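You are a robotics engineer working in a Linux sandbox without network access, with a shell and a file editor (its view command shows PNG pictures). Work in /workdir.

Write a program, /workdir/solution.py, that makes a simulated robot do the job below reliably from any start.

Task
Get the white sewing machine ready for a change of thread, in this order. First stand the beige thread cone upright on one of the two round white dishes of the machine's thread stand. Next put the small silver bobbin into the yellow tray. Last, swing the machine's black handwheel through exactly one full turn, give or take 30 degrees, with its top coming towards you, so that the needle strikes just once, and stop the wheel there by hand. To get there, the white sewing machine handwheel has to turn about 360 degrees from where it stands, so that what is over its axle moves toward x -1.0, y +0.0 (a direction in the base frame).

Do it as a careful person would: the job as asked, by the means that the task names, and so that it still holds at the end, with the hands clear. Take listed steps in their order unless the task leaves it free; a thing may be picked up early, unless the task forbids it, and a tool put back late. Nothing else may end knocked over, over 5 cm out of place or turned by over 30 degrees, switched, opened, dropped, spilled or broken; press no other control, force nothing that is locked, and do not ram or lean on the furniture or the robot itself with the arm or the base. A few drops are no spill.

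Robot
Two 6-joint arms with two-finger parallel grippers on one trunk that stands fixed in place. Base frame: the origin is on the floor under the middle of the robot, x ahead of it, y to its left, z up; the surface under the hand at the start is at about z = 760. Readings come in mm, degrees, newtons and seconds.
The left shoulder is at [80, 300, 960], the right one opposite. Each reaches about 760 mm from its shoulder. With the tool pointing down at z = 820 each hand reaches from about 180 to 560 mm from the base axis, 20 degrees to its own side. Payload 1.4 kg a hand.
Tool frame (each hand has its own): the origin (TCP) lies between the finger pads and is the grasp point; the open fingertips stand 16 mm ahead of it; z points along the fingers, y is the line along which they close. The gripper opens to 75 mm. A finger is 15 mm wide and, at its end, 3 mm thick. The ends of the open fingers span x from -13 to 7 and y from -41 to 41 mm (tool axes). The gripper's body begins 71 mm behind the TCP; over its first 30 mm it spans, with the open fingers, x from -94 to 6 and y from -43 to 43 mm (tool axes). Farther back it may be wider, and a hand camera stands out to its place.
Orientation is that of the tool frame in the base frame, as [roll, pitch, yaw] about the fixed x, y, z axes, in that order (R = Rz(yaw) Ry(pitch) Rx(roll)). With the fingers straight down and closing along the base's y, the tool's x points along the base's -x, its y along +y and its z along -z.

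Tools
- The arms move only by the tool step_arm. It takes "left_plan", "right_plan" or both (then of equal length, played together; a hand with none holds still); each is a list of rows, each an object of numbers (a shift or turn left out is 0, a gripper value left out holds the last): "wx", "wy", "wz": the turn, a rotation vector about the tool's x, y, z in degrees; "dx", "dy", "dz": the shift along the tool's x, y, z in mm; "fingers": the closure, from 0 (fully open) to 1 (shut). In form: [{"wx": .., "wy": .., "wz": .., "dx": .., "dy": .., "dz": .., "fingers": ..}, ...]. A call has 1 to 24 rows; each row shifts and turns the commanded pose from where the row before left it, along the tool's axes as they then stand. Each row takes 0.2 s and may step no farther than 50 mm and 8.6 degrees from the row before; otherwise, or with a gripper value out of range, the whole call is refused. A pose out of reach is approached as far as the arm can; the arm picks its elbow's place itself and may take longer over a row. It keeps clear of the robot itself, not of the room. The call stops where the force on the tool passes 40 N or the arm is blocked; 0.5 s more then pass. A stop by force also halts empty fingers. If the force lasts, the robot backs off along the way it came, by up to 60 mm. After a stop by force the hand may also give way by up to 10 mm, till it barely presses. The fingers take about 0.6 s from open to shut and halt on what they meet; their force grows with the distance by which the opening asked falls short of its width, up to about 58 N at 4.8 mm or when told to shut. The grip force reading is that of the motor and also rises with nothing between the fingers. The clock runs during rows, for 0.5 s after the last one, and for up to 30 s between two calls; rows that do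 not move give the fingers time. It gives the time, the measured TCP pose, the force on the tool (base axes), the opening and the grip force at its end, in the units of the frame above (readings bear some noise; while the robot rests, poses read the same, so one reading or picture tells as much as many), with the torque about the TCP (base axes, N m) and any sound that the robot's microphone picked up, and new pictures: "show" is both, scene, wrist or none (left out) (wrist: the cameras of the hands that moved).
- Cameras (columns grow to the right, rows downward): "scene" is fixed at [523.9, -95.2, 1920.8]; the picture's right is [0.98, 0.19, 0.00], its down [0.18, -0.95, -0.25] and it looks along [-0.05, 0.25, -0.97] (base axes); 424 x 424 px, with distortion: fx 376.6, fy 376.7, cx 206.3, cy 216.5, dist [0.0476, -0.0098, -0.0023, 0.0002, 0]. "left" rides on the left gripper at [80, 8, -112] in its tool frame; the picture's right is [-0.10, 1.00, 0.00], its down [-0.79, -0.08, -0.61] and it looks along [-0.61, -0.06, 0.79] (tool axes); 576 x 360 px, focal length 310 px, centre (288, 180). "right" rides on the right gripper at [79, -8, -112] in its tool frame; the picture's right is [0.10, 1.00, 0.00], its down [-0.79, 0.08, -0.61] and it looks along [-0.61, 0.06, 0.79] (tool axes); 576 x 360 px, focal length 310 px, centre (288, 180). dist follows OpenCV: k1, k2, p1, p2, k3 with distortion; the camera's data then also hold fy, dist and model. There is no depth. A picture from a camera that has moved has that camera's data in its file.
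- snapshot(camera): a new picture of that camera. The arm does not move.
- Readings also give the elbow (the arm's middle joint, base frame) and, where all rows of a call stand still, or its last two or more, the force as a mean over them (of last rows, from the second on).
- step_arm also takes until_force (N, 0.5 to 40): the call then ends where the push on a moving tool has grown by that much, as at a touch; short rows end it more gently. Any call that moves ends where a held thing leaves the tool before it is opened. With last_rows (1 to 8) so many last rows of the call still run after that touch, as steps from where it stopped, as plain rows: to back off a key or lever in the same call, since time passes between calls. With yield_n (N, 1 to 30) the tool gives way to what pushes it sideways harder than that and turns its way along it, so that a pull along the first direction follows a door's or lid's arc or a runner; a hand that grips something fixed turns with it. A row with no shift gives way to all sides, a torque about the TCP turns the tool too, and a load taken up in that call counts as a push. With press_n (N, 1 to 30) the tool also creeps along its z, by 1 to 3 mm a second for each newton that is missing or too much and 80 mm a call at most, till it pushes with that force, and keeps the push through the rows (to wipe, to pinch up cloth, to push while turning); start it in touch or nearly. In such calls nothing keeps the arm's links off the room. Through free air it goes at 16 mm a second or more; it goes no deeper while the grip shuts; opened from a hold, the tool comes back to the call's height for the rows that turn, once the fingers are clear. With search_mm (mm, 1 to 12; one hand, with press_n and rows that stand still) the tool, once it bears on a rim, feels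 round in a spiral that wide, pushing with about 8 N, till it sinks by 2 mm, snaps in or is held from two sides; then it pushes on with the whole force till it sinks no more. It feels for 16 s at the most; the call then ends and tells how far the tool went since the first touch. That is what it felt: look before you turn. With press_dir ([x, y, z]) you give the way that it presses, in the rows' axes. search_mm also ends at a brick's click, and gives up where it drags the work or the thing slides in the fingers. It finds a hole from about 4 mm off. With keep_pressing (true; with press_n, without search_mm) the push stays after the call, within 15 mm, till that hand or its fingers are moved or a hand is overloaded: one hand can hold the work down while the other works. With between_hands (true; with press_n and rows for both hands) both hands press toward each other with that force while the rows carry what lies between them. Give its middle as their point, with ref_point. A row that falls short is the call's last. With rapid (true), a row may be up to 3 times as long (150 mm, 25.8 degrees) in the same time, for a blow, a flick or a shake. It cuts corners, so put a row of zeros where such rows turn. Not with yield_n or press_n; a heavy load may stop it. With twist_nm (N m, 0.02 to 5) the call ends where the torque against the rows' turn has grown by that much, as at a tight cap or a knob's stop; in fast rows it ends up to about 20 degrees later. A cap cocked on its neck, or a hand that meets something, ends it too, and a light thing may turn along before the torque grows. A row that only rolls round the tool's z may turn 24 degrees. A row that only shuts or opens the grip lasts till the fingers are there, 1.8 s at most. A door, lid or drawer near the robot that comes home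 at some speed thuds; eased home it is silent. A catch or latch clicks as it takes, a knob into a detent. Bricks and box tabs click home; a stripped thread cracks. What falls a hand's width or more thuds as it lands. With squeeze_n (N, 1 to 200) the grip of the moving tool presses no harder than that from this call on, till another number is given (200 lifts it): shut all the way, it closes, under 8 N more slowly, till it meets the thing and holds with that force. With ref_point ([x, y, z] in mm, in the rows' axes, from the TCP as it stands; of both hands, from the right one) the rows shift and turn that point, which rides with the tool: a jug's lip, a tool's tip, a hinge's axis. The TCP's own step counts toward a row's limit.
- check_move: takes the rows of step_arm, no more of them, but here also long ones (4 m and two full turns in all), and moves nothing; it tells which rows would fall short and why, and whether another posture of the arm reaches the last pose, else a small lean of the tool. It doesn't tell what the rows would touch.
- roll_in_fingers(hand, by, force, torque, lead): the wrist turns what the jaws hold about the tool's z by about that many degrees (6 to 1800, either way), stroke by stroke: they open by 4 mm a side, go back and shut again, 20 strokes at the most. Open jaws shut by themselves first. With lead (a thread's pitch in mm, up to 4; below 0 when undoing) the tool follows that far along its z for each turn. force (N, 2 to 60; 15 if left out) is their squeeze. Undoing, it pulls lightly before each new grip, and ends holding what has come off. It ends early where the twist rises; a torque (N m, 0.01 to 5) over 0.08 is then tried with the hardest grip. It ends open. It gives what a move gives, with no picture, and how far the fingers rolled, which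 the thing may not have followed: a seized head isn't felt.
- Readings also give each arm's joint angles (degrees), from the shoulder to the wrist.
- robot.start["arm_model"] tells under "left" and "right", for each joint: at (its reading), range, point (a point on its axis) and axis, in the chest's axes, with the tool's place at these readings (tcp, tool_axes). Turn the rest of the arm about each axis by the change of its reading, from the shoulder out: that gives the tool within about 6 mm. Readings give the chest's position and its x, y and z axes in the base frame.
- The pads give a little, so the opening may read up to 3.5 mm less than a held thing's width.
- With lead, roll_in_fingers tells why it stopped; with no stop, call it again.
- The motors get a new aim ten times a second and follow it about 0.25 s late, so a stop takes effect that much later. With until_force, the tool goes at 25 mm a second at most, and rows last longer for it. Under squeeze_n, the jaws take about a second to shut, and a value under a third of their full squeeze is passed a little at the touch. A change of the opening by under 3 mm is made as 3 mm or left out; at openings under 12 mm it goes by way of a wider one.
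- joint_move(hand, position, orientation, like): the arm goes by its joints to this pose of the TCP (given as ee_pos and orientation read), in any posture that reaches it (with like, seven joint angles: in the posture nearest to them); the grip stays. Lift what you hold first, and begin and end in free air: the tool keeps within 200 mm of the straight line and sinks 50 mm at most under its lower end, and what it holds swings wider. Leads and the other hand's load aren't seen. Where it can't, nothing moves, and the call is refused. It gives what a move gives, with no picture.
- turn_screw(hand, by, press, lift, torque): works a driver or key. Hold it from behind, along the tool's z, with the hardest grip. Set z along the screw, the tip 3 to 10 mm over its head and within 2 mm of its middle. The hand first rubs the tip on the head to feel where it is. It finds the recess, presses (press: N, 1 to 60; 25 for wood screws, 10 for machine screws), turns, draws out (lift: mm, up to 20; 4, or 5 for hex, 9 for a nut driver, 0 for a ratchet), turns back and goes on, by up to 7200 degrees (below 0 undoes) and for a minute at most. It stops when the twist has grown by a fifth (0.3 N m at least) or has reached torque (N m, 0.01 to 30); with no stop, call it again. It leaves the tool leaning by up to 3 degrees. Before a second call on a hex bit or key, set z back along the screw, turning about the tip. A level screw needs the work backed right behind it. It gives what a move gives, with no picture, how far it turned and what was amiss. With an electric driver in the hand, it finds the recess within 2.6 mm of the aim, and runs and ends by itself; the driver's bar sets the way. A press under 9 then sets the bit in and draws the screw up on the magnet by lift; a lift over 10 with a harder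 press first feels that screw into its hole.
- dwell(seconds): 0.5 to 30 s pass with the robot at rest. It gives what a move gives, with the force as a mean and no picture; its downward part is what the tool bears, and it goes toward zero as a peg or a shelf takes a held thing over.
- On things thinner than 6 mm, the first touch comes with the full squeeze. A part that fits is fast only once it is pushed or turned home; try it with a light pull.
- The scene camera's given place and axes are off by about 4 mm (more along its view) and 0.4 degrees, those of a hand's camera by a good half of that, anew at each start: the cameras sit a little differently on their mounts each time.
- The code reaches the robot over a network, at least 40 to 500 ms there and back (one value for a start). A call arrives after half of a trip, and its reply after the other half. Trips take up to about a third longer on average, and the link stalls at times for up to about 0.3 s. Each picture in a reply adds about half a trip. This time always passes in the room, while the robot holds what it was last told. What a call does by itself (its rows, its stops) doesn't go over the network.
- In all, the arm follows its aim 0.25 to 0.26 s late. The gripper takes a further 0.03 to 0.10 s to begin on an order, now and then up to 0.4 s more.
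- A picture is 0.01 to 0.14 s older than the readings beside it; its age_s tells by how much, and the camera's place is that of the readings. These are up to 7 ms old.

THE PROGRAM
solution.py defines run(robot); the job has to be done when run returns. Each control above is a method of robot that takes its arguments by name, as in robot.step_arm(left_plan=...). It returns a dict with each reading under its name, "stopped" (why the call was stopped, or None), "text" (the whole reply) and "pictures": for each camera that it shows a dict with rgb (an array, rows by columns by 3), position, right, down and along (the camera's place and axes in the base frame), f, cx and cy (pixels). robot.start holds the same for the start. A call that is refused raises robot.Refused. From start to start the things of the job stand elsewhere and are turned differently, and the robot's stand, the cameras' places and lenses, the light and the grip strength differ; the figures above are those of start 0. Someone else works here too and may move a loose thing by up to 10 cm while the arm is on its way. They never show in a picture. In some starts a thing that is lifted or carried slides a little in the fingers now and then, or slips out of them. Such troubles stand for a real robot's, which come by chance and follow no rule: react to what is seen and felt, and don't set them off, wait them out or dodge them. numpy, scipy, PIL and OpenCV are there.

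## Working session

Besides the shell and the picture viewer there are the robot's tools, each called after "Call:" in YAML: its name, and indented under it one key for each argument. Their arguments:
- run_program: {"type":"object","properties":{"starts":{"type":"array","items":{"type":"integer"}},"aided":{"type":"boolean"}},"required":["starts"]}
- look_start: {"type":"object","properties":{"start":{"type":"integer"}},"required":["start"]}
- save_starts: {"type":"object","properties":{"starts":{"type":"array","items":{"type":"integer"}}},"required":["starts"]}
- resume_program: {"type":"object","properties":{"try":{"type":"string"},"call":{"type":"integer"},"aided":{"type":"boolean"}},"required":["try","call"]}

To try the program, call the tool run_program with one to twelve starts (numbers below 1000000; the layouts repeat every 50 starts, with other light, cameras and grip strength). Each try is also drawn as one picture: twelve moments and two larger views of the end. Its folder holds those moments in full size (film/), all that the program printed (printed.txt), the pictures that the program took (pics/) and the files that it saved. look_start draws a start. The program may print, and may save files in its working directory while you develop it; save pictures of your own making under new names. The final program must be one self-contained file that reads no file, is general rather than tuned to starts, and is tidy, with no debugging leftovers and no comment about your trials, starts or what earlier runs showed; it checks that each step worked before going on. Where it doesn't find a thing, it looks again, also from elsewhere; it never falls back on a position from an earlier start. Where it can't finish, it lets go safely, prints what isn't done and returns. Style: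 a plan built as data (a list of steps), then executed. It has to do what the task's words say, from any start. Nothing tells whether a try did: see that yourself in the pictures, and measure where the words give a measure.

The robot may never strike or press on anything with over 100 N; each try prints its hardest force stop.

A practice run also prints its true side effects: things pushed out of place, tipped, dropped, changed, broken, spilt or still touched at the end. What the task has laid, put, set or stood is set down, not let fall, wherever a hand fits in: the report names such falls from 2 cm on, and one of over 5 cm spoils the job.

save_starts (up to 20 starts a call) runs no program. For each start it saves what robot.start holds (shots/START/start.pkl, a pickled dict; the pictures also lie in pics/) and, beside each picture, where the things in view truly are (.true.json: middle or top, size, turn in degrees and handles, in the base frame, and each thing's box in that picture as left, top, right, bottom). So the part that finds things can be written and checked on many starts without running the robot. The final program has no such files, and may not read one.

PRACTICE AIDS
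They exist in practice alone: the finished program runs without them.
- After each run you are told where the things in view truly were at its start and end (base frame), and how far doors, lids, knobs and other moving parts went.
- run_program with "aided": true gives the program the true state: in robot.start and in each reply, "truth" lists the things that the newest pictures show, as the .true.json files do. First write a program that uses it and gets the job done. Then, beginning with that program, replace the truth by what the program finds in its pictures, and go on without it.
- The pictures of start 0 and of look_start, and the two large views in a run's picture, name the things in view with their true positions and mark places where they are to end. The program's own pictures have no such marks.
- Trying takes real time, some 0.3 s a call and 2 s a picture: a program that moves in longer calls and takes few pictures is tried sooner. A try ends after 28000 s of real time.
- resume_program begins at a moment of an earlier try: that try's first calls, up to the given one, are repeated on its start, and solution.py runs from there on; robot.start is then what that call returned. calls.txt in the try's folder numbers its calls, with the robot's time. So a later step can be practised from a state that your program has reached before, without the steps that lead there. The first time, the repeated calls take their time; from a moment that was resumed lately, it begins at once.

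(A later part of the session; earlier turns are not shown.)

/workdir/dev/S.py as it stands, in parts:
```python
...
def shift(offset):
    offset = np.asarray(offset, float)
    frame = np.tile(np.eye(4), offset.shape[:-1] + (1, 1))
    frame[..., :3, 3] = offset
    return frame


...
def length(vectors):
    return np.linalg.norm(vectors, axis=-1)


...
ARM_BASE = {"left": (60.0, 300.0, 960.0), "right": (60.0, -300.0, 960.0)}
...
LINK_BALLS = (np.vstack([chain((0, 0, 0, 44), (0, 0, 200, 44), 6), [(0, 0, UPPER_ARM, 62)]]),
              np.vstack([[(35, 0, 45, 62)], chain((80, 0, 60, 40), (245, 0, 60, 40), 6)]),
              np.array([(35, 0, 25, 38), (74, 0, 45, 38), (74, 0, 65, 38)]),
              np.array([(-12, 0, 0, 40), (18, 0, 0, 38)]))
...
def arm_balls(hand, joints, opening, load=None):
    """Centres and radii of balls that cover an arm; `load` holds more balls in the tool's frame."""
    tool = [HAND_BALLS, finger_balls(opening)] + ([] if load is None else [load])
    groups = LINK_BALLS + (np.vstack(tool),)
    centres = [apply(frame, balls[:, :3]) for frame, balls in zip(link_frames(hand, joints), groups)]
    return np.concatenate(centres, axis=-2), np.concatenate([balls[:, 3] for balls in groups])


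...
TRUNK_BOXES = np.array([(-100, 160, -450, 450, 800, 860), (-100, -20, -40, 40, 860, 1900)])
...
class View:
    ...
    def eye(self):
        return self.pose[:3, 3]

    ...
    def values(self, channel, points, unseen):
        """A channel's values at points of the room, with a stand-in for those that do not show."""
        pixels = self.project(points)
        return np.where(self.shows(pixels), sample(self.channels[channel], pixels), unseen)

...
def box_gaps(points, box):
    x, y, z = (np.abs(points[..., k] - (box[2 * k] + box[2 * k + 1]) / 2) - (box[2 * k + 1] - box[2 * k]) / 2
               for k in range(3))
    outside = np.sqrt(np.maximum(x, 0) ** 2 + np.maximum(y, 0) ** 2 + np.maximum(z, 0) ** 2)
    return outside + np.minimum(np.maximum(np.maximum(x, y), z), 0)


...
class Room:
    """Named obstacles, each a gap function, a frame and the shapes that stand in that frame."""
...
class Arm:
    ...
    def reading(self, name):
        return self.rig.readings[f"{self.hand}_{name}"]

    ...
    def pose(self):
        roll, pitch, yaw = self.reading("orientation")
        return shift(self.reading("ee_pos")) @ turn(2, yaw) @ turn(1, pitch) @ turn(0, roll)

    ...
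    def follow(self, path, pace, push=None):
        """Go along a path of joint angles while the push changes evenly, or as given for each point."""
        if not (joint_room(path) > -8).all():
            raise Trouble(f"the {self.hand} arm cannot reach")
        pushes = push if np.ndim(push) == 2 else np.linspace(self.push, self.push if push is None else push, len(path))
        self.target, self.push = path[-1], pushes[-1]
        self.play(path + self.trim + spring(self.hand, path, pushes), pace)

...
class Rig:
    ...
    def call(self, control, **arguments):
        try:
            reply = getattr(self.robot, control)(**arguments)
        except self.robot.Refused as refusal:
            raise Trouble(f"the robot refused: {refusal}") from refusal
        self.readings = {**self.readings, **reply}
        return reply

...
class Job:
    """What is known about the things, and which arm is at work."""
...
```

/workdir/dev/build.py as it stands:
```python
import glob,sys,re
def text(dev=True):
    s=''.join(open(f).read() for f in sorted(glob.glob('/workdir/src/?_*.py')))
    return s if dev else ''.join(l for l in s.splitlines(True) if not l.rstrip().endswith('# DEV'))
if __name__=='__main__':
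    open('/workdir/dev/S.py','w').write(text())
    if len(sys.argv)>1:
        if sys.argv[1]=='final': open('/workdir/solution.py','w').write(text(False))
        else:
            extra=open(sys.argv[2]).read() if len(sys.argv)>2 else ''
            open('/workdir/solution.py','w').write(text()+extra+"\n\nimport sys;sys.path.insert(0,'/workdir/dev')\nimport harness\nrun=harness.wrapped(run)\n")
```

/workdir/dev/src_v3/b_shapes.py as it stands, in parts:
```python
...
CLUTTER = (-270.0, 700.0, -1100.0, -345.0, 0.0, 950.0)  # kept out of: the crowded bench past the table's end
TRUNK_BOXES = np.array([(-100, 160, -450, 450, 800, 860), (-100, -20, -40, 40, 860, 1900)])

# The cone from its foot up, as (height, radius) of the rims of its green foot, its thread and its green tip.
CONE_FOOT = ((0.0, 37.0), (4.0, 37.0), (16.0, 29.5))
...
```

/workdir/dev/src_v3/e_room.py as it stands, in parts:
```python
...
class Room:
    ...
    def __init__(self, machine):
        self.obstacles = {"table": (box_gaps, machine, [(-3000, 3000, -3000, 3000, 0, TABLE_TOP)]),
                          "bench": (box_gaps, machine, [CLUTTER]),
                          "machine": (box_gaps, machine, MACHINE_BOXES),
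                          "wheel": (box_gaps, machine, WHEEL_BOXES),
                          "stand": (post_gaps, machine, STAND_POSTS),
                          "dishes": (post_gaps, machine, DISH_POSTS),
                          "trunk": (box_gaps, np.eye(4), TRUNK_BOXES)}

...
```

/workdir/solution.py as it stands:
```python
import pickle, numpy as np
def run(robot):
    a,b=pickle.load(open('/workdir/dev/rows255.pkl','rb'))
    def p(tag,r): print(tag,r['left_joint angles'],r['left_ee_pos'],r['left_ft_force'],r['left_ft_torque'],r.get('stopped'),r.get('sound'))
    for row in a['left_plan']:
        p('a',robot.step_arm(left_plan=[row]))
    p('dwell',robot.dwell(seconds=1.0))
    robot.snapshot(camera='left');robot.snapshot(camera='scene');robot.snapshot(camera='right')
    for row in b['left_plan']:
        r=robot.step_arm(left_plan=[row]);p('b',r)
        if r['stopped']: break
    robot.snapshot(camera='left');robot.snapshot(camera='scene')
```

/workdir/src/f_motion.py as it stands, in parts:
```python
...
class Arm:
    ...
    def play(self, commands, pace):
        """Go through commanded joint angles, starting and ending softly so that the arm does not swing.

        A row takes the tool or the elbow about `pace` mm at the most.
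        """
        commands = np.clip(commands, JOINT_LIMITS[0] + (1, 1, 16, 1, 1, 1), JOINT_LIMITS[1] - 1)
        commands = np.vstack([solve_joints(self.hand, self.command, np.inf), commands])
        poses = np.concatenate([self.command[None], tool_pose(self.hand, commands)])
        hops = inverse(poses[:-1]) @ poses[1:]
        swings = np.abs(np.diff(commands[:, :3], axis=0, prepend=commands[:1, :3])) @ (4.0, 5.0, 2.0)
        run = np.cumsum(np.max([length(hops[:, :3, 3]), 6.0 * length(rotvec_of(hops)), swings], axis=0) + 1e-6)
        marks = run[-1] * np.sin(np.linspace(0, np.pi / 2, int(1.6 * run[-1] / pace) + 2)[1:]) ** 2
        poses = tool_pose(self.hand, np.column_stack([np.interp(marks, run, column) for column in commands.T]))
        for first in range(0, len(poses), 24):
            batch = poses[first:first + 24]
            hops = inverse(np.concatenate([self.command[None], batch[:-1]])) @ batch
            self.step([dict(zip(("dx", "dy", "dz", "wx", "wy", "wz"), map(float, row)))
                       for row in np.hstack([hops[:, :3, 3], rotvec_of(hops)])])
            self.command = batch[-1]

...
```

View /workdir/dev/a.png

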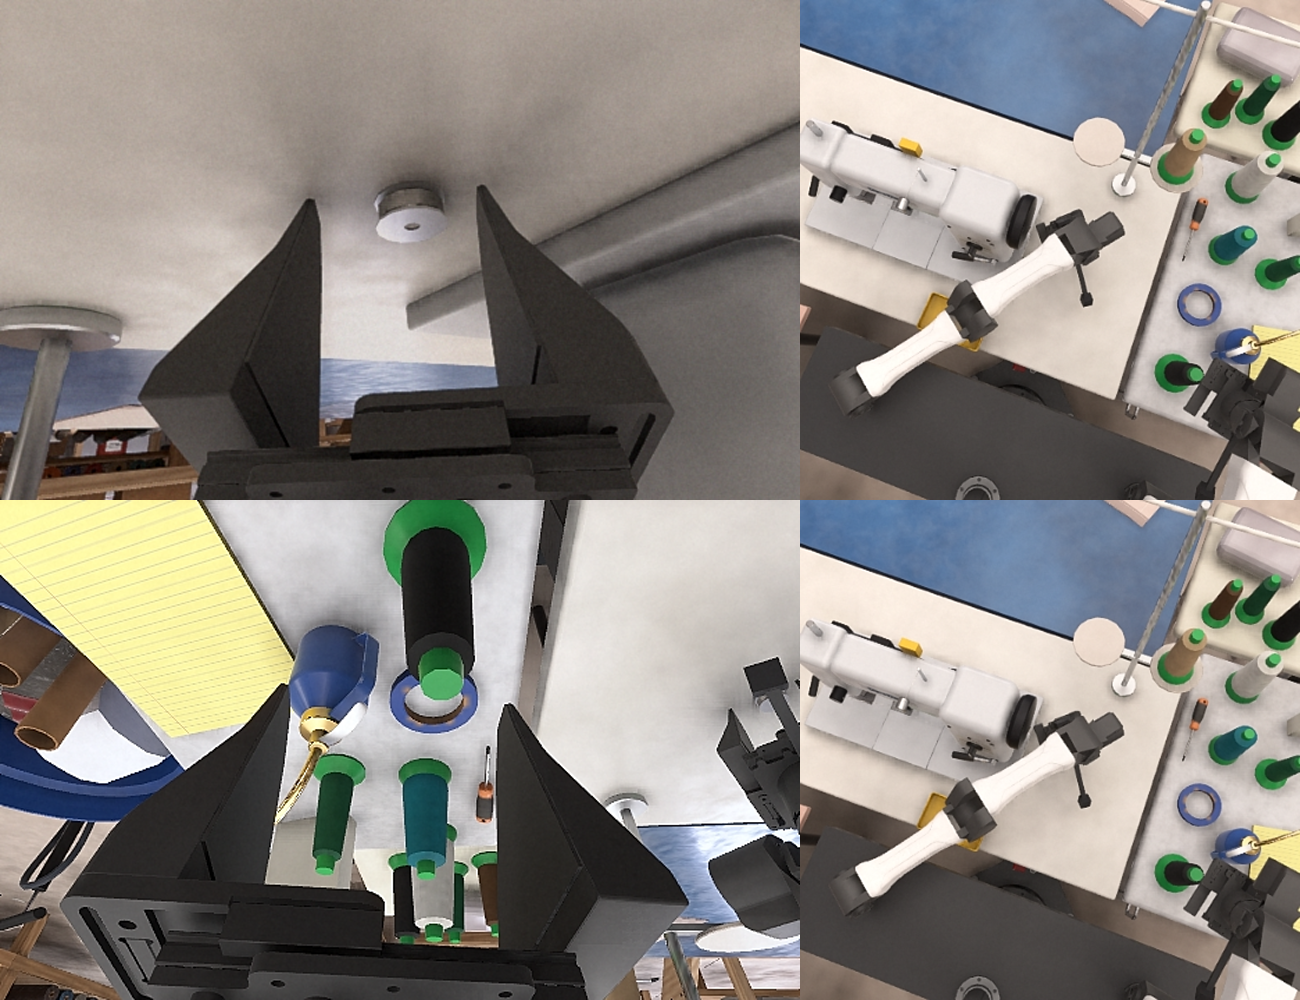

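View /workdir/runs/034_start255/film.png

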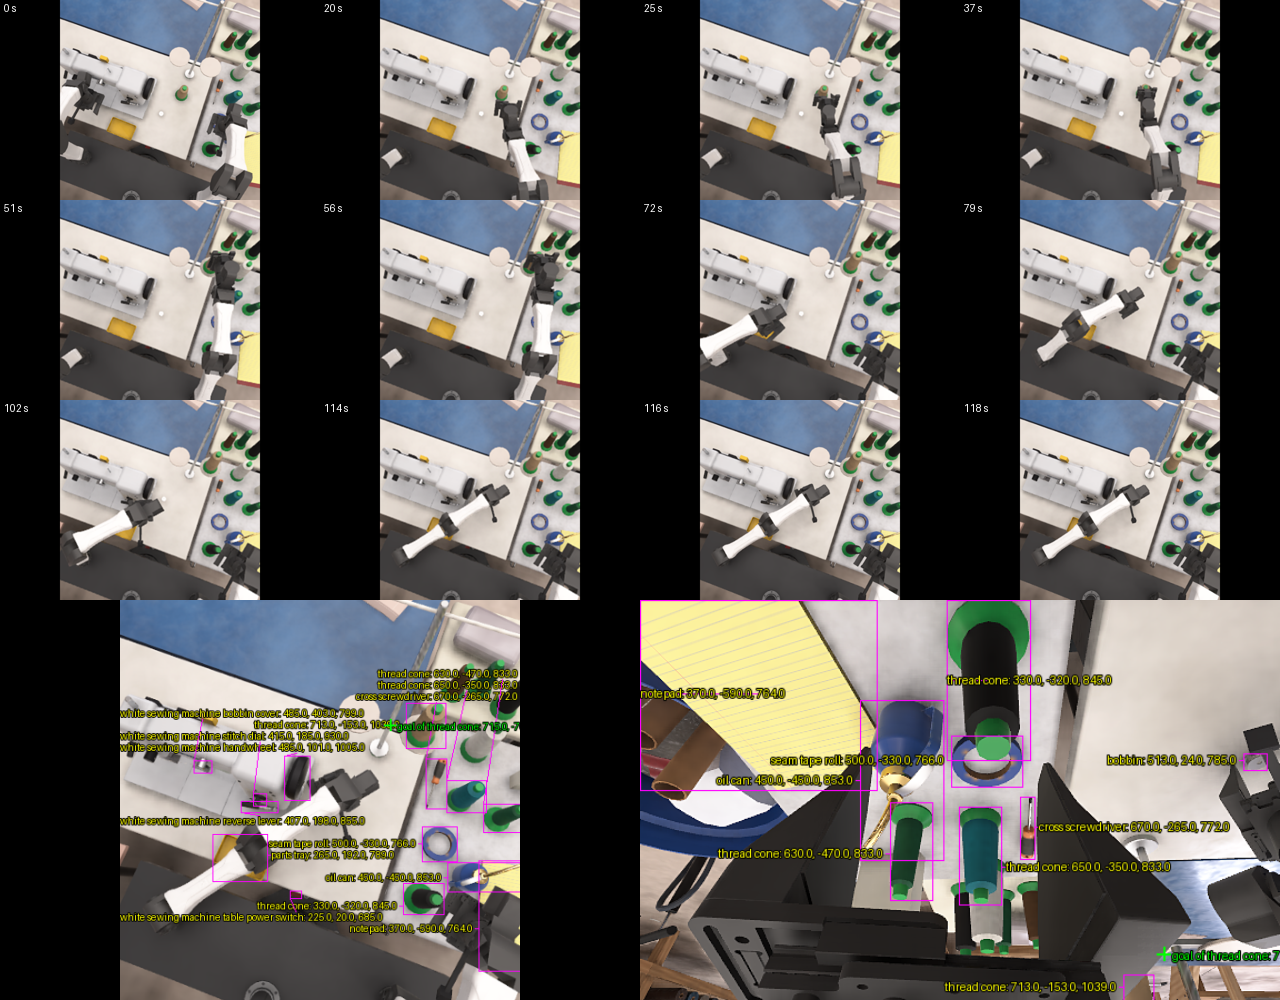

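```bash
cd /workdir; cat > dev/x_swing.py <<'EOF'


def run(robot):
    job=Job(robot)
    job.rig.machine=shift([485,101,0]);job.rig.room=Room(job.rig.machine)
    arm=job.rig.arms['left']
    def watch(tag):
        z=[];q=[]
        for _ in range(6):
            job.rig.call('dwell',seconds=0.5+0.07*_);z.append(arm.pose[2,3]);q.append(arm.joints)
        print(tag,'target',arm.target,'ptp z %.1f'%np.ptp(z),'ptp q',np.ptp(q,axis=0),'F',np.array(arm.reading('ft_force')))
    q0=arm.joints
    arm.follow(np.linspace(q0,[50,55,45,75,119,78],12),15.)
    for lean,elbow,pitch,yaw,roll in ((55,45,75,119,78),(62,34,75,119,78),(66,28,75,119,78),(68,24,75,119,78),(70,20,75,119,78),(70,20,75,90,0),(66,28,75,90,0),(66,24,75,90,0),(66,24,40,90,0),(66,20,10,90,0),(66,24,10,90,0),(50,24,30,90,0)):
        try:
            arm.follow(np.linspace(arm.target,[50,lean,elbow,pitch,yaw,roll],12),12.)
            watch('')
        except Trouble as t: print(t)
EOF
python dev/build.py dev dev/x_swing.py
```

```text
(no output)
```

Call:
resume_program:
  try: "033_start255"
  call: 58
  aided: true

```text
start 255: the program ran to its end; ended at 220 s after 70 calls; force stops 3, the hardest at 40 N; side effects: none; picture: runs/035_start255/film.png
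truly, at the start (base frame, mm): thread cone middle [574.0, -66.0, 853.0], turned 26.0 degrees; white sewing machine thread stand top [715.0, -70.0, 966.0], turned -90.0 degrees; bobbin middle [425.0, 9.0, 785.0], turned -89.0 degrees; finished tray top [265.0, 192.0, 783.0], turned -91.0 degrees; white sewing machine handwheel middle [485.0, 101.0, 1005.0], turned to -0.0 degrees (shut 0.0, open 360.0); thread cone middle [330.0, -320.0, 845.0], turned 177.0 degrees; oil can middle [450.0, -450.0, 853.0], turned 130.0 degrees; seam tape roll middle [500.0, -330.0, 766.0], turned 90.0 degrees; parts tray middle [265.0, 192.0, 789.0], turned -91.0 degrees; white sewing machine reverse lever middle [407.0, 198.0, 855.0], turned to 0.0 degrees (shut 0.0, open 30.0); white sewing machine bobbin cover middle [485.0, 403.0, 799.0], slid to 0.0 (shut 0.0, open 70.0); white sewing machine stitch dial middle [415.0, 185.0, 930.0], turned to 90.0 degrees (shut 0.0, open 180.0); white sewing machine foot lifter middle [446.0, 565.0, 912.0], turned to -0.0 degrees (shut 0.0, open 60.0); thread cone middle [650.0, -350.0, 833.0], turned 27.0 degrees; thread cone middle [630.0, -470.0, 833.0], turned -179.0 degrees; cross screwdriver middle [670.0, -265.0, 772.0], turned -180.0 degrees
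truly, at the end (base frame, mm): thread cone middle [713.0, -153.0, 1039.0], turned 21.0 degrees; white sewing machine thread stand top [715.0, -70.0, 966.0], turned -90.0 degrees; bobbin middle [513.0, 24.0, 785.0], turned -96.0 degrees; white sewing machine handwheel middle [485.0, 101.0, 1005.0], turned to -0.0 degrees (shut 0.0, open 360.0); thread cone middle [330.0, -320.0, 845.0], turned 177.0 degrees; oil can middle [450.0, -450.0, 853.0], turned 130.0 degrees; seam tape roll middle [500.0, -330.0, 766.0], turned 90.0 degrees; thread cone middle [650.0, -350.0, 833.0], turned 27.0 degrees; notepad middle [370.0, -590.0, 764.0], turned 100.0 degrees; cross screwdriver middle [670.0, -265.0, 772.0], turned -180.0 degrees; white sewing machine stitch dial middle [415.0, 185.0, 930.0], turned to 90.0 degrees (shut 0.0, open 180.0); thread cone middle [630.0, -470.0, 833.0], turned -179.0 degrees
truly, parts that move: white sewing machine handwheel turns from 0 (shut) to 360 (open) degrees: -0 at the start, -0 to -0 on the way, -0 at the end; white sewing machine reverse lever turns from 0 (shut) to 30 (open) degrees: 0 at the start, 0 to 0 on the way, 0 at the end; white sewing machine bobbin cover slides from 0 (shut) to 70 (open) mm: 0 at the start, 0 to 0 on the way, 0 at the end; white sewing machine stitch dial turns from 0 (shut) to 180 (open) degrees: 90 at the start, 90 to 90 on the way, 90 at the end; white sewing machine foot lifter turns from 0 (shut) to 60 (open) degrees: -0 at the start, -0 to -0 on the way, -0 at the end; white sewing machine table power switch turns from 0 (shut) to 90 (open) degrees: 0 at the start, 0 to 0 on the way, 0 at the end
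 target [ 50.  55.  45.  75. 119.  78.] ptp z 0.3 ptp q [0.1 0.1 0.1 0.  0.  0. ] F [ 2.5 -5.  -0.7]
 target [ 50.  62.  34.  75. 119.  78.] ptp z 0.4 ptp q [0.  0.1 0.2 0.  0.  0. ] F [-5.1  5.1 -0.4]
 target [ 50.  66.  28.  75. 119.  78.] ptp z 0.5 ptp q [0.  0.  0.1 0.  0.  0. ] F [-2.   2.3 -2.3]
 target [ 50.  68.  24.  75. 119.  78.] ptp z 0.2 ptp q [0. 0. 0. 0. 0. 0.] F [0.6 0.4 0.1]
stopped in row 3 (left hand): the force on the tool passed its limit at 40 N (the readings are from after the stop); the commanded pose is now the measured one
stopped in row 5 (left hand): the force on the tool passed its limit at 40 N (the readings are from after the stop); the commanded pose is now the measured one
 target [50. 66. 28. 75. 90.  0.] ptp z 0.1 ptp q [0.  0.  0.1 0.1 0.  0. ] F [ 5.6 -5.   0.6]
 target [50. 66. 24. 75. 90.  0.] ptp z 0.1 ptp q [0.  0.1 0.  0.  0.  0. ] F [-4.4  7.  -0.9]
 target [50. 66. 24. 40. 90.  0.] ptp z 0.2 ptp q [0.  0.1 0.2 0.  0.  0. ] F [-5.7  7.1 -1.8]
stopped in row 23 (left hand): the force on the tool passed its limit at 40 N (the readings are from after the stop); the commanded pose is now the measured one
 target [50. 66. 24. 10. 90.  0.] ptp z 0.7 ptp q [0.  0.1 0.  0.  0.  0. ] F [-13.8  16.   -5.4]
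 target [50. 50. 24. 30. 90.  0.] ptp z 0.7 ptp q [0.  0.1 0.1 0.  0.  0. ] F [ 0. -1. -2.]
```

```bash
cd /workdir; cat > dev/x_swing.py <<'EOF'


def run(robot):
    job=Job(robot)
    job.rig.machine=shift([485,101,0]);job.rig.room=Room(job.rig.machine)
    arm=job.rig.arms['left']
    def watch(tag):
        z=[];q=[]
        for _ in range(5):
            z.append(arm.pose[2,3]);q.append(arm.joints);job.rig.call('dwell',seconds=0.5+0.07*_)
        print(tag,'target',arm.target,'off',arm.joints-arm.target,'z',np.array(z),'F',np.array(arm.reading('ft_force')))
    q0=arm.joints
    arm.follow(np.linspace(q0,[50,62,40,75,119.7,77.6],12),15.)
    for q1 in (50,44,41,39.1):
        for lean,elbow in ((69.5,30.3),(72.7,26.8),(69.5,30.3)):
            try:
                arm.follow(np.linspace(arm.target,[q1,lean,elbow,74.7,119.7,77.6],12),12.)
                watch('')
            except Trouble as t: print(t)
EOF
python dev/build.py dev dev/x_swing.py
```

```text
(no output)
```

Call:
resume_program:
  try: "033_start255"
  call: 58
  aided: true

```text
start 255: the program ran to its end; ended at 200 s after 73 calls; force stops 0; side effects: none; picture: runs/036_start255/film.png
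truly, at the start (base frame, mm): thread cone middle [574.0, -66.0, 853.0], turned 26.0 degrees; white sewing machine thread stand top [715.0, -70.0, 966.0], turned -90.0 degrees; bobbin middle [425.0, 9.0, 785.0], turned -89.0 degrees; finished tray top [265.0, 192.0, 783.0], turned -91.0 degrees; white sewing machine handwheel middle [485.0, 101.0, 1005.0], turned to -0.0 degrees (shut 0.0, open 360.0); thread cone middle [330.0, -320.0, 845.0], turned 177.0 degrees; oil can middle [450.0, -450.0, 853.0], turned 130.0 degrees; seam tape roll middle [500.0, -330.0, 766.0], turned 90.0 degrees; parts tray middle [265.0, 192.0, 789.0], turned -91.0 degrees; white sewing machine reverse lever middle [407.0, 198.0, 855.0], turned to 0.0 degrees (shut 0.0, open 30.0); white sewing machine bobbin cover middle [485.0, 403.0, 799.0], slid to 0.0 (shut 0.0, open 70.0); white sewing machine stitch dial middle [415.0, 185.0, 930.0], turned to 90.0 degrees (shut 0.0, open 180.0); white sewing machine foot lifter middle [446.0, 565.0, 912.0], turned to -0.0 degrees (shut 0.0, open 60.0); thread cone middle [650.0, -350.0, 833.0], turned 27.0 degrees; thread cone middle [630.0, -470.0, 833.0], turned -179.0 degrees; cross screwdriver middle [670.0, -265.0, 772.0], turned -180.0 degrees
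truly, at the end (base frame, mm): thread cone middle [713.0, -153.0, 1039.0], turned 21.0 degrees; white sewing machine thread stand top [715.0, -70.0, 966.0], turned -90.0 degrees; bobbin middle [513.0, 24.0, 785.0], turned -96.0 degrees; white sewing machine handwheel middle [485.0, 101.0, 1005.0], turned to -0.0 degrees (shut 0.0, open 360.0); white sewing machine reverse lever middle [407.0, 198.0, 855.0], turned to 0.0 degrees (shut 0.0, open 30.0); white sewing machine stitch dial middle [415.0, 185.0, 930.0], turned to 90.0 degrees (shut 0.0, open 180.0); thread cone middle [330.0, -320.0, 845.0], turned 177.0 degrees; parts tray middle [265.0, 192.0, 789.0], turned -91.0 degrees; oil can middle [450.0, -450.0, 853.0], turned 130.0 degrees; white sewing machine table power switch middle [225.0, 20.0, 685.0], turned to 0.0 degrees (shut 0.0, open 90.0); cross screwdriver middle [670.0, -265.0, 772.0], turned -180.0 degrees; seam tape roll middle [500.0, -330.0, 766.0], turned 90.0 degrees; white sewing machine bobbin cover middle [485.0, 403.0, 799.0], slid to 0.0 (shut 0.0, open 70.0); notepad middle [370.0, -590.0, 764.0], turned 100.0 degrees; thread cone middle [650.0, -350.0, 833.0], turned 27.0 degrees; thread cone middle [630.0, -470.0, 833.0], turned -179.0 degrees
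truly, parts that move: white sewing machine handwheel turns from 0 (shut) to 360 (open) degrees: -0 at the start, -0 to -0 on the way, -0 at the end; white sewing machine reverse lever turns from 0 (shut) to 30 (open) degrees: 0 at the start, 0 to 0 on the way, 0 at the end; white sewing machine bobbin cover slides from 0 (shut) to 70 (open) mm: 0 at the start, 0 to 0 on the way, 0 at the end; white sewing machine stitch dial turns from 0 (shut) to 180 (open) degrees: 90 at the start, 90 to 90 on the way, 90 at the end; white sewing machine foot lifter turns from 0 (shut) to 60 (open) degrees: -0 at the start, -0 to -0 on the way, -0 at the end; white sewing machine table power switch turns from 0 (shut) to 90 (open) degrees: 0 at the start, 0 to 0 on the way, 0 at the end
 target [ 50.   69.5  30.3  74.7 119.7  77.6] off [-0.2  0.6 -0.3  0.8  0.4  0.1] z [826.3 826.1 826.2 826.2 826.2] F [-2.6  3.4 -0.9]
 target [ 50.   72.7  26.8  74.7 119.7  77.6] off [-0.1  1.1 -0.1  0.3  0.5  0.1] z [808.7 808.5 808.5 808.5 808.5] F [ 3.1 -4.5 -0.1]
 target [ 50.   69.5  30.3  74.7 119.7  77.6] off [-0.1  1.3  0.   0.3  0.5  0.1] z [818.6 818.6 818.6 818.7 818.7] F [ 5.9 -6.3 -0.3]
 target [ 44.   69.5  30.3  74.7 119.7  77.6] off [0.2 0.4 0.  0.2 0.5 0.2] z [827.9 827.4 827.4 827.4 827.6] F [ 2.8 -2.6  0.2]
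 target [ 44.   72.7  26.8  74.7 119.7  77.6] off [ 0.1  0.4 -0.7 -1.3  0.5  0.2] z [817.9 818.8 818.8 818.8 818.9] F [-5.8  5.9 -0.1]
 target [ 44.   69.5  30.3  74.7 119.7  77.6] off [0.1 0.8 0.1 0.2 0.6 0.2] z [824.7 822.8 822.8 822.8 822.8] F [ 4.7 -6.7 -0.3]
 target [ 41.   69.5  30.3  74.7 119.7  77.6] off [ 0.2 -0.1 -0.2  0.3  0.6  0.1] z [830.6 832.7 832.8 832.8 832.8] F [-7.1  8.  -0.3]
 target [ 41.   72.7  26.8  74.7 119.7  77.6] off [ 0.2  1.1 -0.1 -1.6  0.7  0.2] z [809.5 808.5 808.7 808.8 808.9] F [-2.8  1.5 -1.5]
 target [ 41.   69.5  30.3  74.7 119.7  77.6] off [ 0.1  0.9 -1.   0.1  0.7  0.1] z [828.  827.9 827.8 827.8 827.7] F [ 3.3 -3.1  0.9]
 target [ 39.1  69.5  30.3  74.7 119.7  77.6] off [ 0.1  0.6  0.5 -0.1  0.7  0.1] z [821.4 822.5 822.6 822.7 822.8] F [-2.2  1.7 -1.1]
 target [ 39.1  72.7  26.8  74.7 119.7  77.6] off [ 0.1  1.   0.2 -1.3  0.7  0.2] z [808.8 808.6 808.6 808.6 808.6] F [ 8.4 -7.3 -0.3]
 target [ 39.1  69.5  30.3  74.7 119.7  77.6] off [ 0.1 -0.5  1.8 -1.3  0.7  0.1] z [829.3 827.4 827.4 827.3 827.3] F [ 3.8 -3.2  1. ]
```

```bash
cd /workdir; cp -r src dev/src_v4; python - <<'EOF'
import re
p='/workdir/src/f_motion.py';s=open(p).read()
s=s.replace('''        A row takes the tool or the elbow about `pace` mm at the most.
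''','''        A row takes the tool or the elbow about `pace` mm at the most, and less where the arm is stretched.
''')
s=s.replace('''@ (4.0, 5.0, 2.0)
''','''@ (4.0, 5.0, 2.0)
        swings *= np.interp(commands[:, 2], (25.0, 50.0), (3.0, 1.0))
''')
open(p,'w').write(s)
EOF
python dev/build.py dev dev/x_swing.py; python - <<'EOF'
import sys;sys.path.insert(0,'/workdir/dev')
from logs import *
for q in ([11.5,-25.3,137.,52.9,83.6,4.],[6.3,-28.5,137.5,54.6,84.2,2.6],[34.2,0.8,128,40,90.5,1.6],[-60,-15,105,78,90,0]):
    c,r=arm_balls('left',np.array(q),75.)
    n=len(np.vstack(LINK_BALLS))
    g=spatial.distance.cdist(c[n:],c[:7])-r[n:,None]-r[None,:7]
    k=np.unravel_index(g.argmin(),g.shape);print(q,g.min(),k,c[n+k[0]],r[n+k[0]], 'to shoulder centre',(length(c[n:]-ARM_BASE['left'])-r[n:]).min(), 'trunk',min((box_gaps(c[n:],b)-r[n:]).min() for b in TRUNK_BOXES))
EOF
```

```text
[11.5, -25.3, 137.0, 52.9, 83.6, 4.0] -5.946695259972415 (np.int64(15), np.int64(1)) [ 119.5  282.2 1011.1] 23.0 to shoulder centre 57.41871330565648 trunk 83.68416023820302
[6.3, -28.5, 137.5, 54.6, 84.2, 2.6] -11.610850564766857 (np.int64(15), np.int64(1)) [ 112.3  292.3 1014.3] 23.0 to shoulder centre 52.77688601128689 trunk 86.9149670450074
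[34.2, 0.8, 128, 40, 90.5, 1.6] 59.94597572639897 (np.int64(15), np.int64(0)) [184.2 222.5 971.6] 23.0 to shoulder centre 123.85577440810971 trunk 85.0547819100446
[-60, -15, 105, 78, 90, 0] 48.526386339309084 (np.int64(14), np.int64(4)) [ 114.3  376.  1127.9] 23.0 to shoulder centre 169.16755587820262 trunk 160.44587790491713
```

Call:
resume_program:
  try: "033_start255"
  call: 58
  aided: true

```text
start 255: the program ran to its end; ended at 204 s after 68 calls; force stops 1, the hardest at 40 N; side effects: none; picture: runs/037_start255/film.png
truly, at the start (base frame, mm): thread cone middle [574.0, -66.0, 853.0], turned 26.0 degrees; white sewing machine thread stand top [715.0, -70.0, 966.0], turned -90.0 degrees; bobbin middle [425.0, 9.0, 785.0], turned -89.0 degrees; finished tray top [265.0, 192.0, 783.0], turned -91.0 degrees; white sewing machine handwheel middle [485.0, 101.0, 1005.0], turned to -0.0 degrees (shut 0.0, open 360.0); thread cone middle [330.0, -320.0, 845.0], turned 177.0 degrees; oil can middle [450.0, -450.0, 853.0], turned 130.0 degrees; seam tape roll middle [500.0, -330.0, 766.0], turned 90.0 degrees; parts tray middle [265.0, 192.0, 789.0], turned -91.0 degrees; white sewing machine reverse lever middle [407.0, 198.0, 855.0], turned to 0.0 degrees (shut 0.0, open 30.0); white sewing machine bobbin cover middle [485.0, 403.0, 799.0], slid to 0.0 (shut 0.0, open 70.0); white sewing machine stitch dial middle [415.0, 185.0, 930.0], turned to 90.0 degrees (shut 0.0, open 180.0); white sewing machine foot lifter middle [446.0, 565.0, 912.0], turned to -0.0 degrees (shut 0.0, open 60.0); thread cone middle [650.0, -350.0, 833.0], turned 27.0 degrees; thread cone middle [630.0, -470.0, 833.0], turned -179.0 degrees;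 cross screwdriver middle [670.0, -265.0, 772.0], turned -180.0 degrees
truly, at the end (base frame, mm): thread cone middle [713.0, -153.0, 1039.0], turned 21.0 degrees; white sewing machine thread stand top [715.0, -70.0, 966.0], turned -90.0 degrees; bobbin middle [513.0, 24.0, 785.0], turned -96.0 degrees; white sewing machine handwheel middle [485.0, 101.0, 1005.0], turned to -0.0 degrees (shut 0.0, open 360.0); white sewing machine reverse lever middle [407.0, 198.0, 855.0], turned to 0.0 degrees (shut 0.0, open 30.0); white sewing machine stitch dial middle [415.0, 185.0, 930.0], turned to 90.0 degrees (shut 0.0, open 180.0); thread cone middle [330.0, -320.0, 845.0], turned 177.0 degrees; parts tray middle [265.0, 192.0, 789.0], turned -91.0 degrees; oil can middle [450.0, -450.0, 853.0], turned 130.0 degrees; white sewing machine table power switch middle [225.0, 20.0, 685.0], turned to 0.0 degrees (shut 0.0, open 90.0); cross screwdriver middle [670.0, -265.0, 772.0], turned -180.0 degrees; seam tape roll middle [500.0, -330.0, 766.0], turned 90.0 degrees; white sewing machine bobbin cover middle [485.0, 403.0, 799.0], slid to 0.0 (shut 0.0, open 70.0); notepad middle [370.0, -590.0, 764.0], turned 100.0 degrees; thread cone middle [650.0, -350.0, 833.0], turned 27.0 degrees; thread cone middle [630.0, -470.0, 833.0], turned -179.0 degrees
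truly, parts that move: white sewing machine handwheel turns from 0 (shut) to 360 (open) degrees: -0 at the start, -0 to -0 on the way, -0 at the end; white sewing machine reverse lever turns from 0 (shut) to 30 (open) degrees: 0 at the start, 0 to 0 on the way, 0 at the end; white sewing machine bobbin cover slides from 0 (shut) to 70 (open) mm: 0 at the start, 0 to 0 on the way, 0 at the end; white sewing machine stitch dial turns from 0 (shut) to 180 (open) degrees: 90 at the start, 90 to 90 on the way, 90 at the end; white sewing machine foot lifter turns from 0 (shut) to 60 (open) degrees: -0 at the start, -0 to -0 on the way, -0 at the end; white sewing machine table power switch turns from 0 (shut) to 90 (open) degrees: 0 at the start, 0 to 0 on the way, 0 at the end
 target [ 50.   69.5  30.3  74.7 119.7  77.6] off [-0.2  1.3 -1.6  1.2  0.5  0.1] z [828.5 826.3 826.2 826.2 826.2] F [ 2.6 -3.5  1.6]
 target [ 50.   72.7  26.8  74.7 119.7  77.6] off [-0.1  0.5 -1.   0.3  0.5  0.1] z [818.4 818.5 818.5 818.5 818.5] F [-4.2  6.4  0.3]
 target [ 50.   69.5  30.3  74.7 119.7  77.6] off [-0.1  1.6  0.2  0.1  0.5  0.1] z [814.9 815.1 815.2 815.4 815.6] F [-0.5  0.5 -1.7]
 target [ 44.   69.5  30.3  74.7 119.7  77.6] off [0.2 1.  0.3 0.  0.6 0. ] z [820.7 821.  821.  821.  821.1] F [ 2.8 -3.6  0.6]
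 target [ 44.   72.7  26.8  74.7 119.7  77.6] off [ 0.1  0.2 -0.5 -1.7  0.6  0. ] z [819.5 819.3 819.2 819.1 819. ] F [-10.1  10.3  -0.7]
 target [ 44.   69.5  30.3  74.7 119.7  77.6] off [0.  1.  0.2 0.  0.6 0. ] z [820.4 820.5 820.6 820.7 820.8] F [-2.2  0.8 -1.8]
 target [ 41.   69.5  30.3  74.7 119.7  77.6] off [ 0.2 -0.3  0.4  0.   0.6  0. ] z [831.4 831.5 831.6 831.6 831.6] F [-7.   7.  -0.1]
stopped in row 9 (left hand): the force on the tool passed its limit at 40 N (the readings are from after the stop); the commanded pose is now the measured one
 target [ 41.   69.5  30.3  74.7 119.7  77.6] off [ 0.1 -0.8  0.3 -0.1  0.4  0.1] z [836.1 836.  836.1 836.1 836.1] F [ 5.6 -4.9 -1.7]
 target [ 39.1  69.5  30.3  74.7 119.7  77.6] off [ 0.1 -1.6  0.5 -0.5  0.1 -0.2] z [842.3 842.3 842.3 842.3 842.3] F [-0.9  0.3 -0.8]
 target [ 39.1  72.7  26.8  74.7 119.7  77.6] off [ 0.1 -2.1  0.3 -1.8  0.1  0.2] z [834.1 834.2 836.4 836.4 836.4] F [-5.5  5.  -0.4]
 target [ 39.1  69.5  30.3  74.7 119.7  77.6] off [ 0.  -0.2 -0.5  0.1  0.1  0.2] z [834.4 834.5 834.5 834.5 834.6] F [ 5.6 -5.5 -1.1]
```

```bash
cd /workdir; cp dev/src_v4/f_motion.py src/f_motion.py; python - <<'EOF'
p='/workdir/src/b_shapes.py';s=open(p).read()
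s=s.replace('''860, 1900)])
''','''860, 1900)])
SHOULDER_POSTS = np.array([(x, y, 48, 860, 1010) for x, y, _ in ARM_BASE.values()])
''')
open(p,'w').write(s)
p='/workdir/src/e_room.py';s=open(p).read()
s=s.replace('''np.eye(4), TRUNK_BOXES)}''','''np.eye(4), TRUNK_BOXES),
                          "shoulders": (post_gaps, np.eye(4), SHOULDER_POSTS)}''')
open(p,'w').write(s)
EOF
python dev/build.py; cat dev/t_plan.py; cat dev/data.py | head -50
```

```text
from logs import *
from multiprocessing import Pool
class R:
    def __init__(s,d): s.start=d;s.n=[]
    def note(s,tag,**kw): s.n.append((tag,kw))
def setup(s):
    d,t=load(s);r=R(d);job=Job(r);rig=job.rig;rig.machine=t['M'];rig.room=Room(t['M'])
    rig.overview=view_at([('s',{},d)],0,'scene')[0]
    for h in HANDS: rig.readings[h+'_joint angles']=list(np.insert(PARKED-np.eye(6)[0]*35,2,0))
    job.record('cone',shift([*t['cone'][:2],780]));job.record('tray',shift([*t['tray'][:2],780])@turn(2,t['tray_yaw']));job.record('bobbin',shift([*t['bobbin'][:2],780]))
    return job,r,t
def one(s):
    job,r,t=setup(s);out=''
    try:
        h,g=choose_cone_grip(job,job.places['cone'],STANDING);out+='cone %s %.2f az %d dip %d'%(h[0],r.n[0][1]['best'],heading(g[:3,2]),-np.degrees(np.arcsin(g[2,2])))+(' REGRIP' if len(r.n)>1 else '')
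        pl=best_placing(job,h,inverse(g),np.eye(4));job.record('cone',pl[0]@inverse(g));out+=' place %.2f'%pl[1]
    except Trouble as e: out+=str(e)
    try:
        c=choose_bobbin_grip(job,job.places['bobbin'][:3,3],job.places['tray']);out+=' | bob %.2f %s %d %d lay %s'%(r.n[-1][1]['best'],c[0][0],c[1],c[2],show(best_laying(job,c[0],job.places['tray'],c[2])))
    except Trouble as e: out+=' | '+str(e)
    return s,out
if __name__=='__main__':
    for s,o in Pool(2).map(one,range(50)): print(s,o)
import json,pickle,numpy as np,cv2
def load(s):
    d=pickle.load(open(f'/workdir/shots/{s}/start.pkl','rb'));t=[]
    for c in ['scene','left','right']: t+=json.load(open(f'/workdir/shots/{s}/pics/000_{c}.true.json'))['things']
    w=[x for x in t if x['name'].endswith('handwheel')][0]
    ax=np.array(w['axis']);ax/=np.linalg.norm(ax);Y=-ax;X=np.array([Y[1],-Y[0],0])
    M=np.eye(4);M[:3,0]=X;M[:3,1]=Y;M[:2,3]=w['centre'][:2]
    tr=[x for x in t if x['name'] in('parts tray','finished tray')][0]
    return d,dict(M=M,cone=np.array(t[0]['centre']),bobbin=np.array([x for x in t if x['name']=='bobbin'][0]['centre']),tray=np.array(tr.get('centre',tr.get('top'))),tray_yaw=tr['yaw'],all=t)
def proj(p,P):
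    d=np.asarray(P,float)-p['position'];z=d@p['along'];x=d@p['right']/z;y=d@p['down']/z
    if 'dist' in p:
        k1,k2,p1,p2,k3=p['dist'];r=x*x+y*y;g=1+r*(k1+r*(k2+r*k3))
        x,y=x*g+2*p1*x*y+p2*(r+2*x*x),y*g+p1*(r+2*y*y)+2*p2*x*y
    return np.stack([p['cx']+p['f']*x,p['cy']+p.get('fy',p['f'])*y],-1)
```

```bash
cd /workdir/dev; python t_plan.py > /tmp/plan_new.txt; cp S.py /tmp/S_new.py; cat src_v4/?_*.py > S.py; python t_plan.py > /tmp/plan_old.txt; cp /tmp/S_new.py S.py; diff /tmp/plan_old.txt /tmp/plan_new.txt; cat /tmp/plan_new.txt | cut -c1-120
```

```text
multiprocessing.pool.RemoteTraceback: 
"""
Traceback (most recent call last):
AttributeError: 'tuple' object has no attribute 'shape'

During handling of the above exception, another exception occurred:

Traceback (most recent call last):
  File "/workdir/dev/t_plan.py", line 19, in one
    c=choose_bobbin_grip(job,job.places['bobbin'][:3,3],job.places['tray']);out+=' | bob %.2f %s %d %d lay %s'%(r.n[-1][1]['best'],c[0][0],c[1],c[2],show(best_laying(job,c[0],job.places['tray'],c[2])))
                                                                                                                                                     ~~~~^^^^^^^^^^^^^^^^^^^^^^^^^^^^^^^^^^^^^^^^^^^^^^^
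  File "/workdir/dev/logs.py", line 32, in show
    if np.shape(v)==(4,4): v=v[:3,3]
       ~~~~~~~~^^^
ValueError: setting an array element with a sequence. The requested array has an inhomogeneous shape after 1 dimensions. The detected shape was (2,) + inhomogeneous part.
"""

The above exception was the direct cause of the following exception:

Traceback (most recent call last):
  File "/workdir/dev/t_plan.py", line 23, in <module>
    for s,o in Pool(2).map(one,range(50)): print(s,o)
               ~~~~~~~~~~~^^^^^^^^^^^^^^^
ValueError: setting an array element with a sequence. The requested array has an inhomogeneous shape after 1 dimensions. The detected shape was (2,) + inhomogeneous part.
multiprocessing.pool.RemoteTraceback: 
"""
Traceback (most recent call last):
AttributeError: 'tuple' object has no attribute 'shape'

During handling of the above exception, another exception occurred:

Traceback (most recent call last):
  File "/workdir/dev/t_plan.py", line 19, in one
    c=choose_bobbin_grip(job,job.places['bobbin'][:3,3],job.places['tray']);out+=' | bob %.2f %s %d %d lay %s'%(r.n[-1][1]['best'],c[0][0],c[1],c[2],show(best_laying(job,c[0],job.places['tray'],c[2])))
                                                                                                                                                     ~~~~^^^^^^^^^^^^^^^^^^^^^^^^^^^^^^^^^^^^^^^^^^^^^^^
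  File "/workdir/dev/logs.py", line 32, in show
    if np.shape(v)==(4,4): v=v[:3,3]
       ~~~~~~~~^^^
ValueError: setting an array element with a sequence. The requested array has an inhomogeneous shape after 1 dimensions. The detected shape was (2,) + inhomogeneous part.
"""

The above exception was the direct cause of the following exception:

Traceback (most recent call last):
  File "/workdir/dev/t_plan.py", line 23, in <module>
    for s,o in Pool(2).map(one,range(50)): print(s,o)
               ~~~~~~~~~~~^^^^^^^^^^^^^^^
ValueError: setting an array element with a sequence. The requested array has an inhomogeneous shape after 1 dimensions. The detected shape was (2,) + inhomogeneous part.
```

```bash
cd /workdir/dev; sed -i "s/show(best_laying(job,c\[0\],job.places\['tray'\],c\[2\]))/show(best_laying(job,c[0],job.places['tray'],c[2])[0])/" t_plan.py; python t_plan.py > /tmp/plan_new.txt 2>&1; cat src_v4/?_*.py > S.py; python t_plan.py > /tmp/plan_old.txt 2>&1; cp /tmp/S_new.py S.py; diff /tmp/plan_old.txt /tmp/plan_new.txt; cat /tmp/plan_new.txt | cut -c1-120
```

```text
0 cone l 1.04 az -20 dip 15 place 0.55 | bob 0.66 l -70 80 lay 0.69
1 cone r 1.21 az -10 dip 15 place 0.70 | bob 0.55 l -50 80 lay 0.35
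2 cone r 1.18 az 0 dip 15 place 0.70 | bob 0.70 r 40 80 lay 0.67
3 cone l 0.98 az -29 dip 12 place 0.54 | bob 0.65 l -70 80 lay 0.64
4 cone r 1.04 az 10 dip 15 place 0.55 | bob 0.65 l -40 70 lay 0.65
5 cone r 1.22 az 20 dip 15 place 0.70 | bob 0.70 l -40 80 lay 0.52
6 cone r 1.04 az 50 dip 15 place 0.55 | bob 0.70 r 10 80 lay 0.66
7 cone r 1.22 az 0 dip 15 place 0.70 | bob 0.70 r 40 80 lay 0.52
8 cone r 1.24 az 20 dip 19 place 0.70 | bob 0.51 l -40 50 lay 0.46
9 cone r 1.03 az 80 dip 15 place 0.55 | bob 0.70 l -60 80 lay 0.60
10 cone r 1.04 az 20 dip 15 place 0.55 | bob 0.70 l -40 80 lay 0.67
11 cone r 1.04 az -10 dip 15 place 0.55 | bob 0.70 r 30 80 lay 0.67
12 cone r 1.22 az 40 dip 15 place 0.70 | bob 0.58 l -60 90 lay 0.43
13 cone r 1.24 az 20 dip 19 place 0.70 | bob 0.58 r -40 70 lay 0.43
14 cone r 1.14 az -29 dip 19 place 0.62 | bob 0.70 l -50 80 lay 0.51
15 cone r 0.94 az -29 dip 19 place 0.64 | bob 0.70 r 20 80 lay 0.61
16 cone l 1.04 az 0 dip 15 place 0.55 | bob 0.60 l 0 90 lay 0.45
17 cone r 1.02 az 70 dip 15 place 0.55 | bob 0.70 r 30 80 lay 0.53
18 cone r 1.22 az -10 dip 15 place 0.70 | bob 0.69 r 50 80 lay 0.61
19 cone r 1.04 az 20 dip 15 place 0.55 | bob 0.70 l -50 80 lay 0.66
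20 cone r 1.22 az 20 dip 15 place 0.70 | bob 0.61 r 70 70 lay 0.46
21 cone r 1.20 az 80 dip 15 place 0.70 | bob 0.70 l -50 80 lay 0.61
22 cone l 1.04 az -20 dip 15 place 0.55 | bob 0.65 l -30 70 lay 0.63
23 cone r 1.18 az -40 dip 15 place 0.70 | bob 0.70 l -50 80 lay 0.62
24 cone l 1.03 az 50 dip 15 place 0.55 | bob 0.70 l -20 80 lay 0.58
25 cone l 0.97 az -20 dip 12 place 0.54 | bob 0.70 l -30 80 lay 0.56
26 cone r 1.22 az 20 dip 15 place 0.70 | bob 0.59 r 0 90 lay 0.52
27 cone r 1.04 az 10 dip 15 place 0.55 | bob 0.65 r 20 70 lay 0.65
28 cone r 1.01 az -50 dip 15 place 0.55 | bob 0.55 l -50 60 lay 0.45
29 cone r 1.21 az 70 dip 15 place 0.70 | bob 0.70 l -50 80 lay 0.64
30 cone r 1.22 az 0 dip 15 place 0.70 | bob 0.70 r 40 80 lay 0.65
31 cone r 1.23 az -40 dip 19 place 0.70 | bob 0.60 l -50 60 lay 0.65
32 cone r 1.22 az 29 dip 15 place 0.70 | bob 0.63 l -50 80 lay 0.43
33 cone r 1.04 az 40 dip 15 place 0.55 | bob 0.70 r 20 80 lay 0.69
34 cone r 1.20 az 80 dip 15 place 0.70 | bob 0.70 l -50 80 lay 0.51
35 cone r 1.04 az 29 dip 15 place 0.55 | bob 0.70 l -50 80 lay 0.68
36 cone r 1.22 az 29 dip 15 place 0.70 | bob 0.70 r 40 80 lay 0.61
37 cone r 1.04 az 20 dip 15 place 0.55 | bob 0.67 r 20 80 lay 0.67
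38 cone r 1.23 az -20 dip 19 place 0.70 | bob 0.46 r 10 60 lay 0.36
39 cone r 1.22 az -10 dip 15 place 0.70 | bob 0.57 l -70 80 lay 0.53
40 cone r 1.04 az -20 dip 15 place 0.55 | bob 0.70 r 10 80 lay 0.55
41 cone l 0.93 az 40 dip 15 place 0.46 | bob 0.65 l -50 70 lay 0.65
42 cone l 0.93 az 50 dip 15 place 0.46 | bob 0.70 l -20 80 lay 0.52
43 cone r 1.04 az 20 dip 15 place 0.55 | bob 0.70 r 30 80 lay 0.66
44 cone r 1.22 az 29 dip 15 place 0.70 | bob 0.69 r 60 80 lay 0.50
45 cone r 1.24 az 10 dip 19 place 0.70 | bob 0.52 l -40 50 lay 0.47
46 cone r 1.22 az 29 dip 15 place 0.70 | bob 0.70 l -50 80 lay 0.54
47 cone r 1.04 az -20 dip 15 place 0.55 | bob 0.67 l -50 80 lay 0.68
48 cone r 1.22 az 20 dip 15 place 0.70 | bob 0.70 l -60 80 lay 0.67
49 cone r 1.23 az -10 dip 19 place 0.70 | bob 0.70 r -10 80 lay 0.60
```

```bash
cd /workdir/dev; cat t_cn.py; ls ../runs | cut -c1-3 | uniq -c | tr '\n' ' '
```

```text
from logs import *
run=int(sys.argv[1])
for name,log,notes in logs(run):
    if name.split('start')[1] not in sys.argv[2:]: continue
    print('==',name)
    a=[i for i,t,k in notes if t=='cone gripped'][0];b=[i for i,t,k in notes if t=='cone left'][0];h=[k['hand'] for i,t,k in notes if t=='cone gripped'][0]
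    r={}
    for i,(c,kw,rep) in enumerate(log[:b+1]):
        r.update(rep)
        if i<a: continue
        T=tool(r,h);cs=[x for x in rep.get('truth',[]) if x['name']=='thread cone']
        x=min(cs,key=lambda x:length(np.array(x['centre'])-T[:3,3])) if cs else None
        nt=' '.join('%s %s'%(t,' '.join(f'{k}={show(v)}' for k,v in kw_.items() if k in('foot','turn','ease','tilt','miss','drift'))) for j,t,kw_ in notes if j==i)
        print(i,c[:4],len(kw.get(h+'_plan',[])),'tcp',T[:3,3],'op %.1f'%r[h+'_opening'],x and ('true %s tilt %s rel %s'%(x['centre'],x['tilt'],apply(inverse(T),[x['centre']])[0])),nt)
      1 004       1 005       1 006       1 007       1 008       1 009       1 010       1 011       1 012       1 013       2 014       8 015       8 021       4 022       8 023      10 024       1 025       9 026       4 027       4 028       1 029       4 030       3 031       8 032       7 033       1 034       1 035       1 036       1 037 
```

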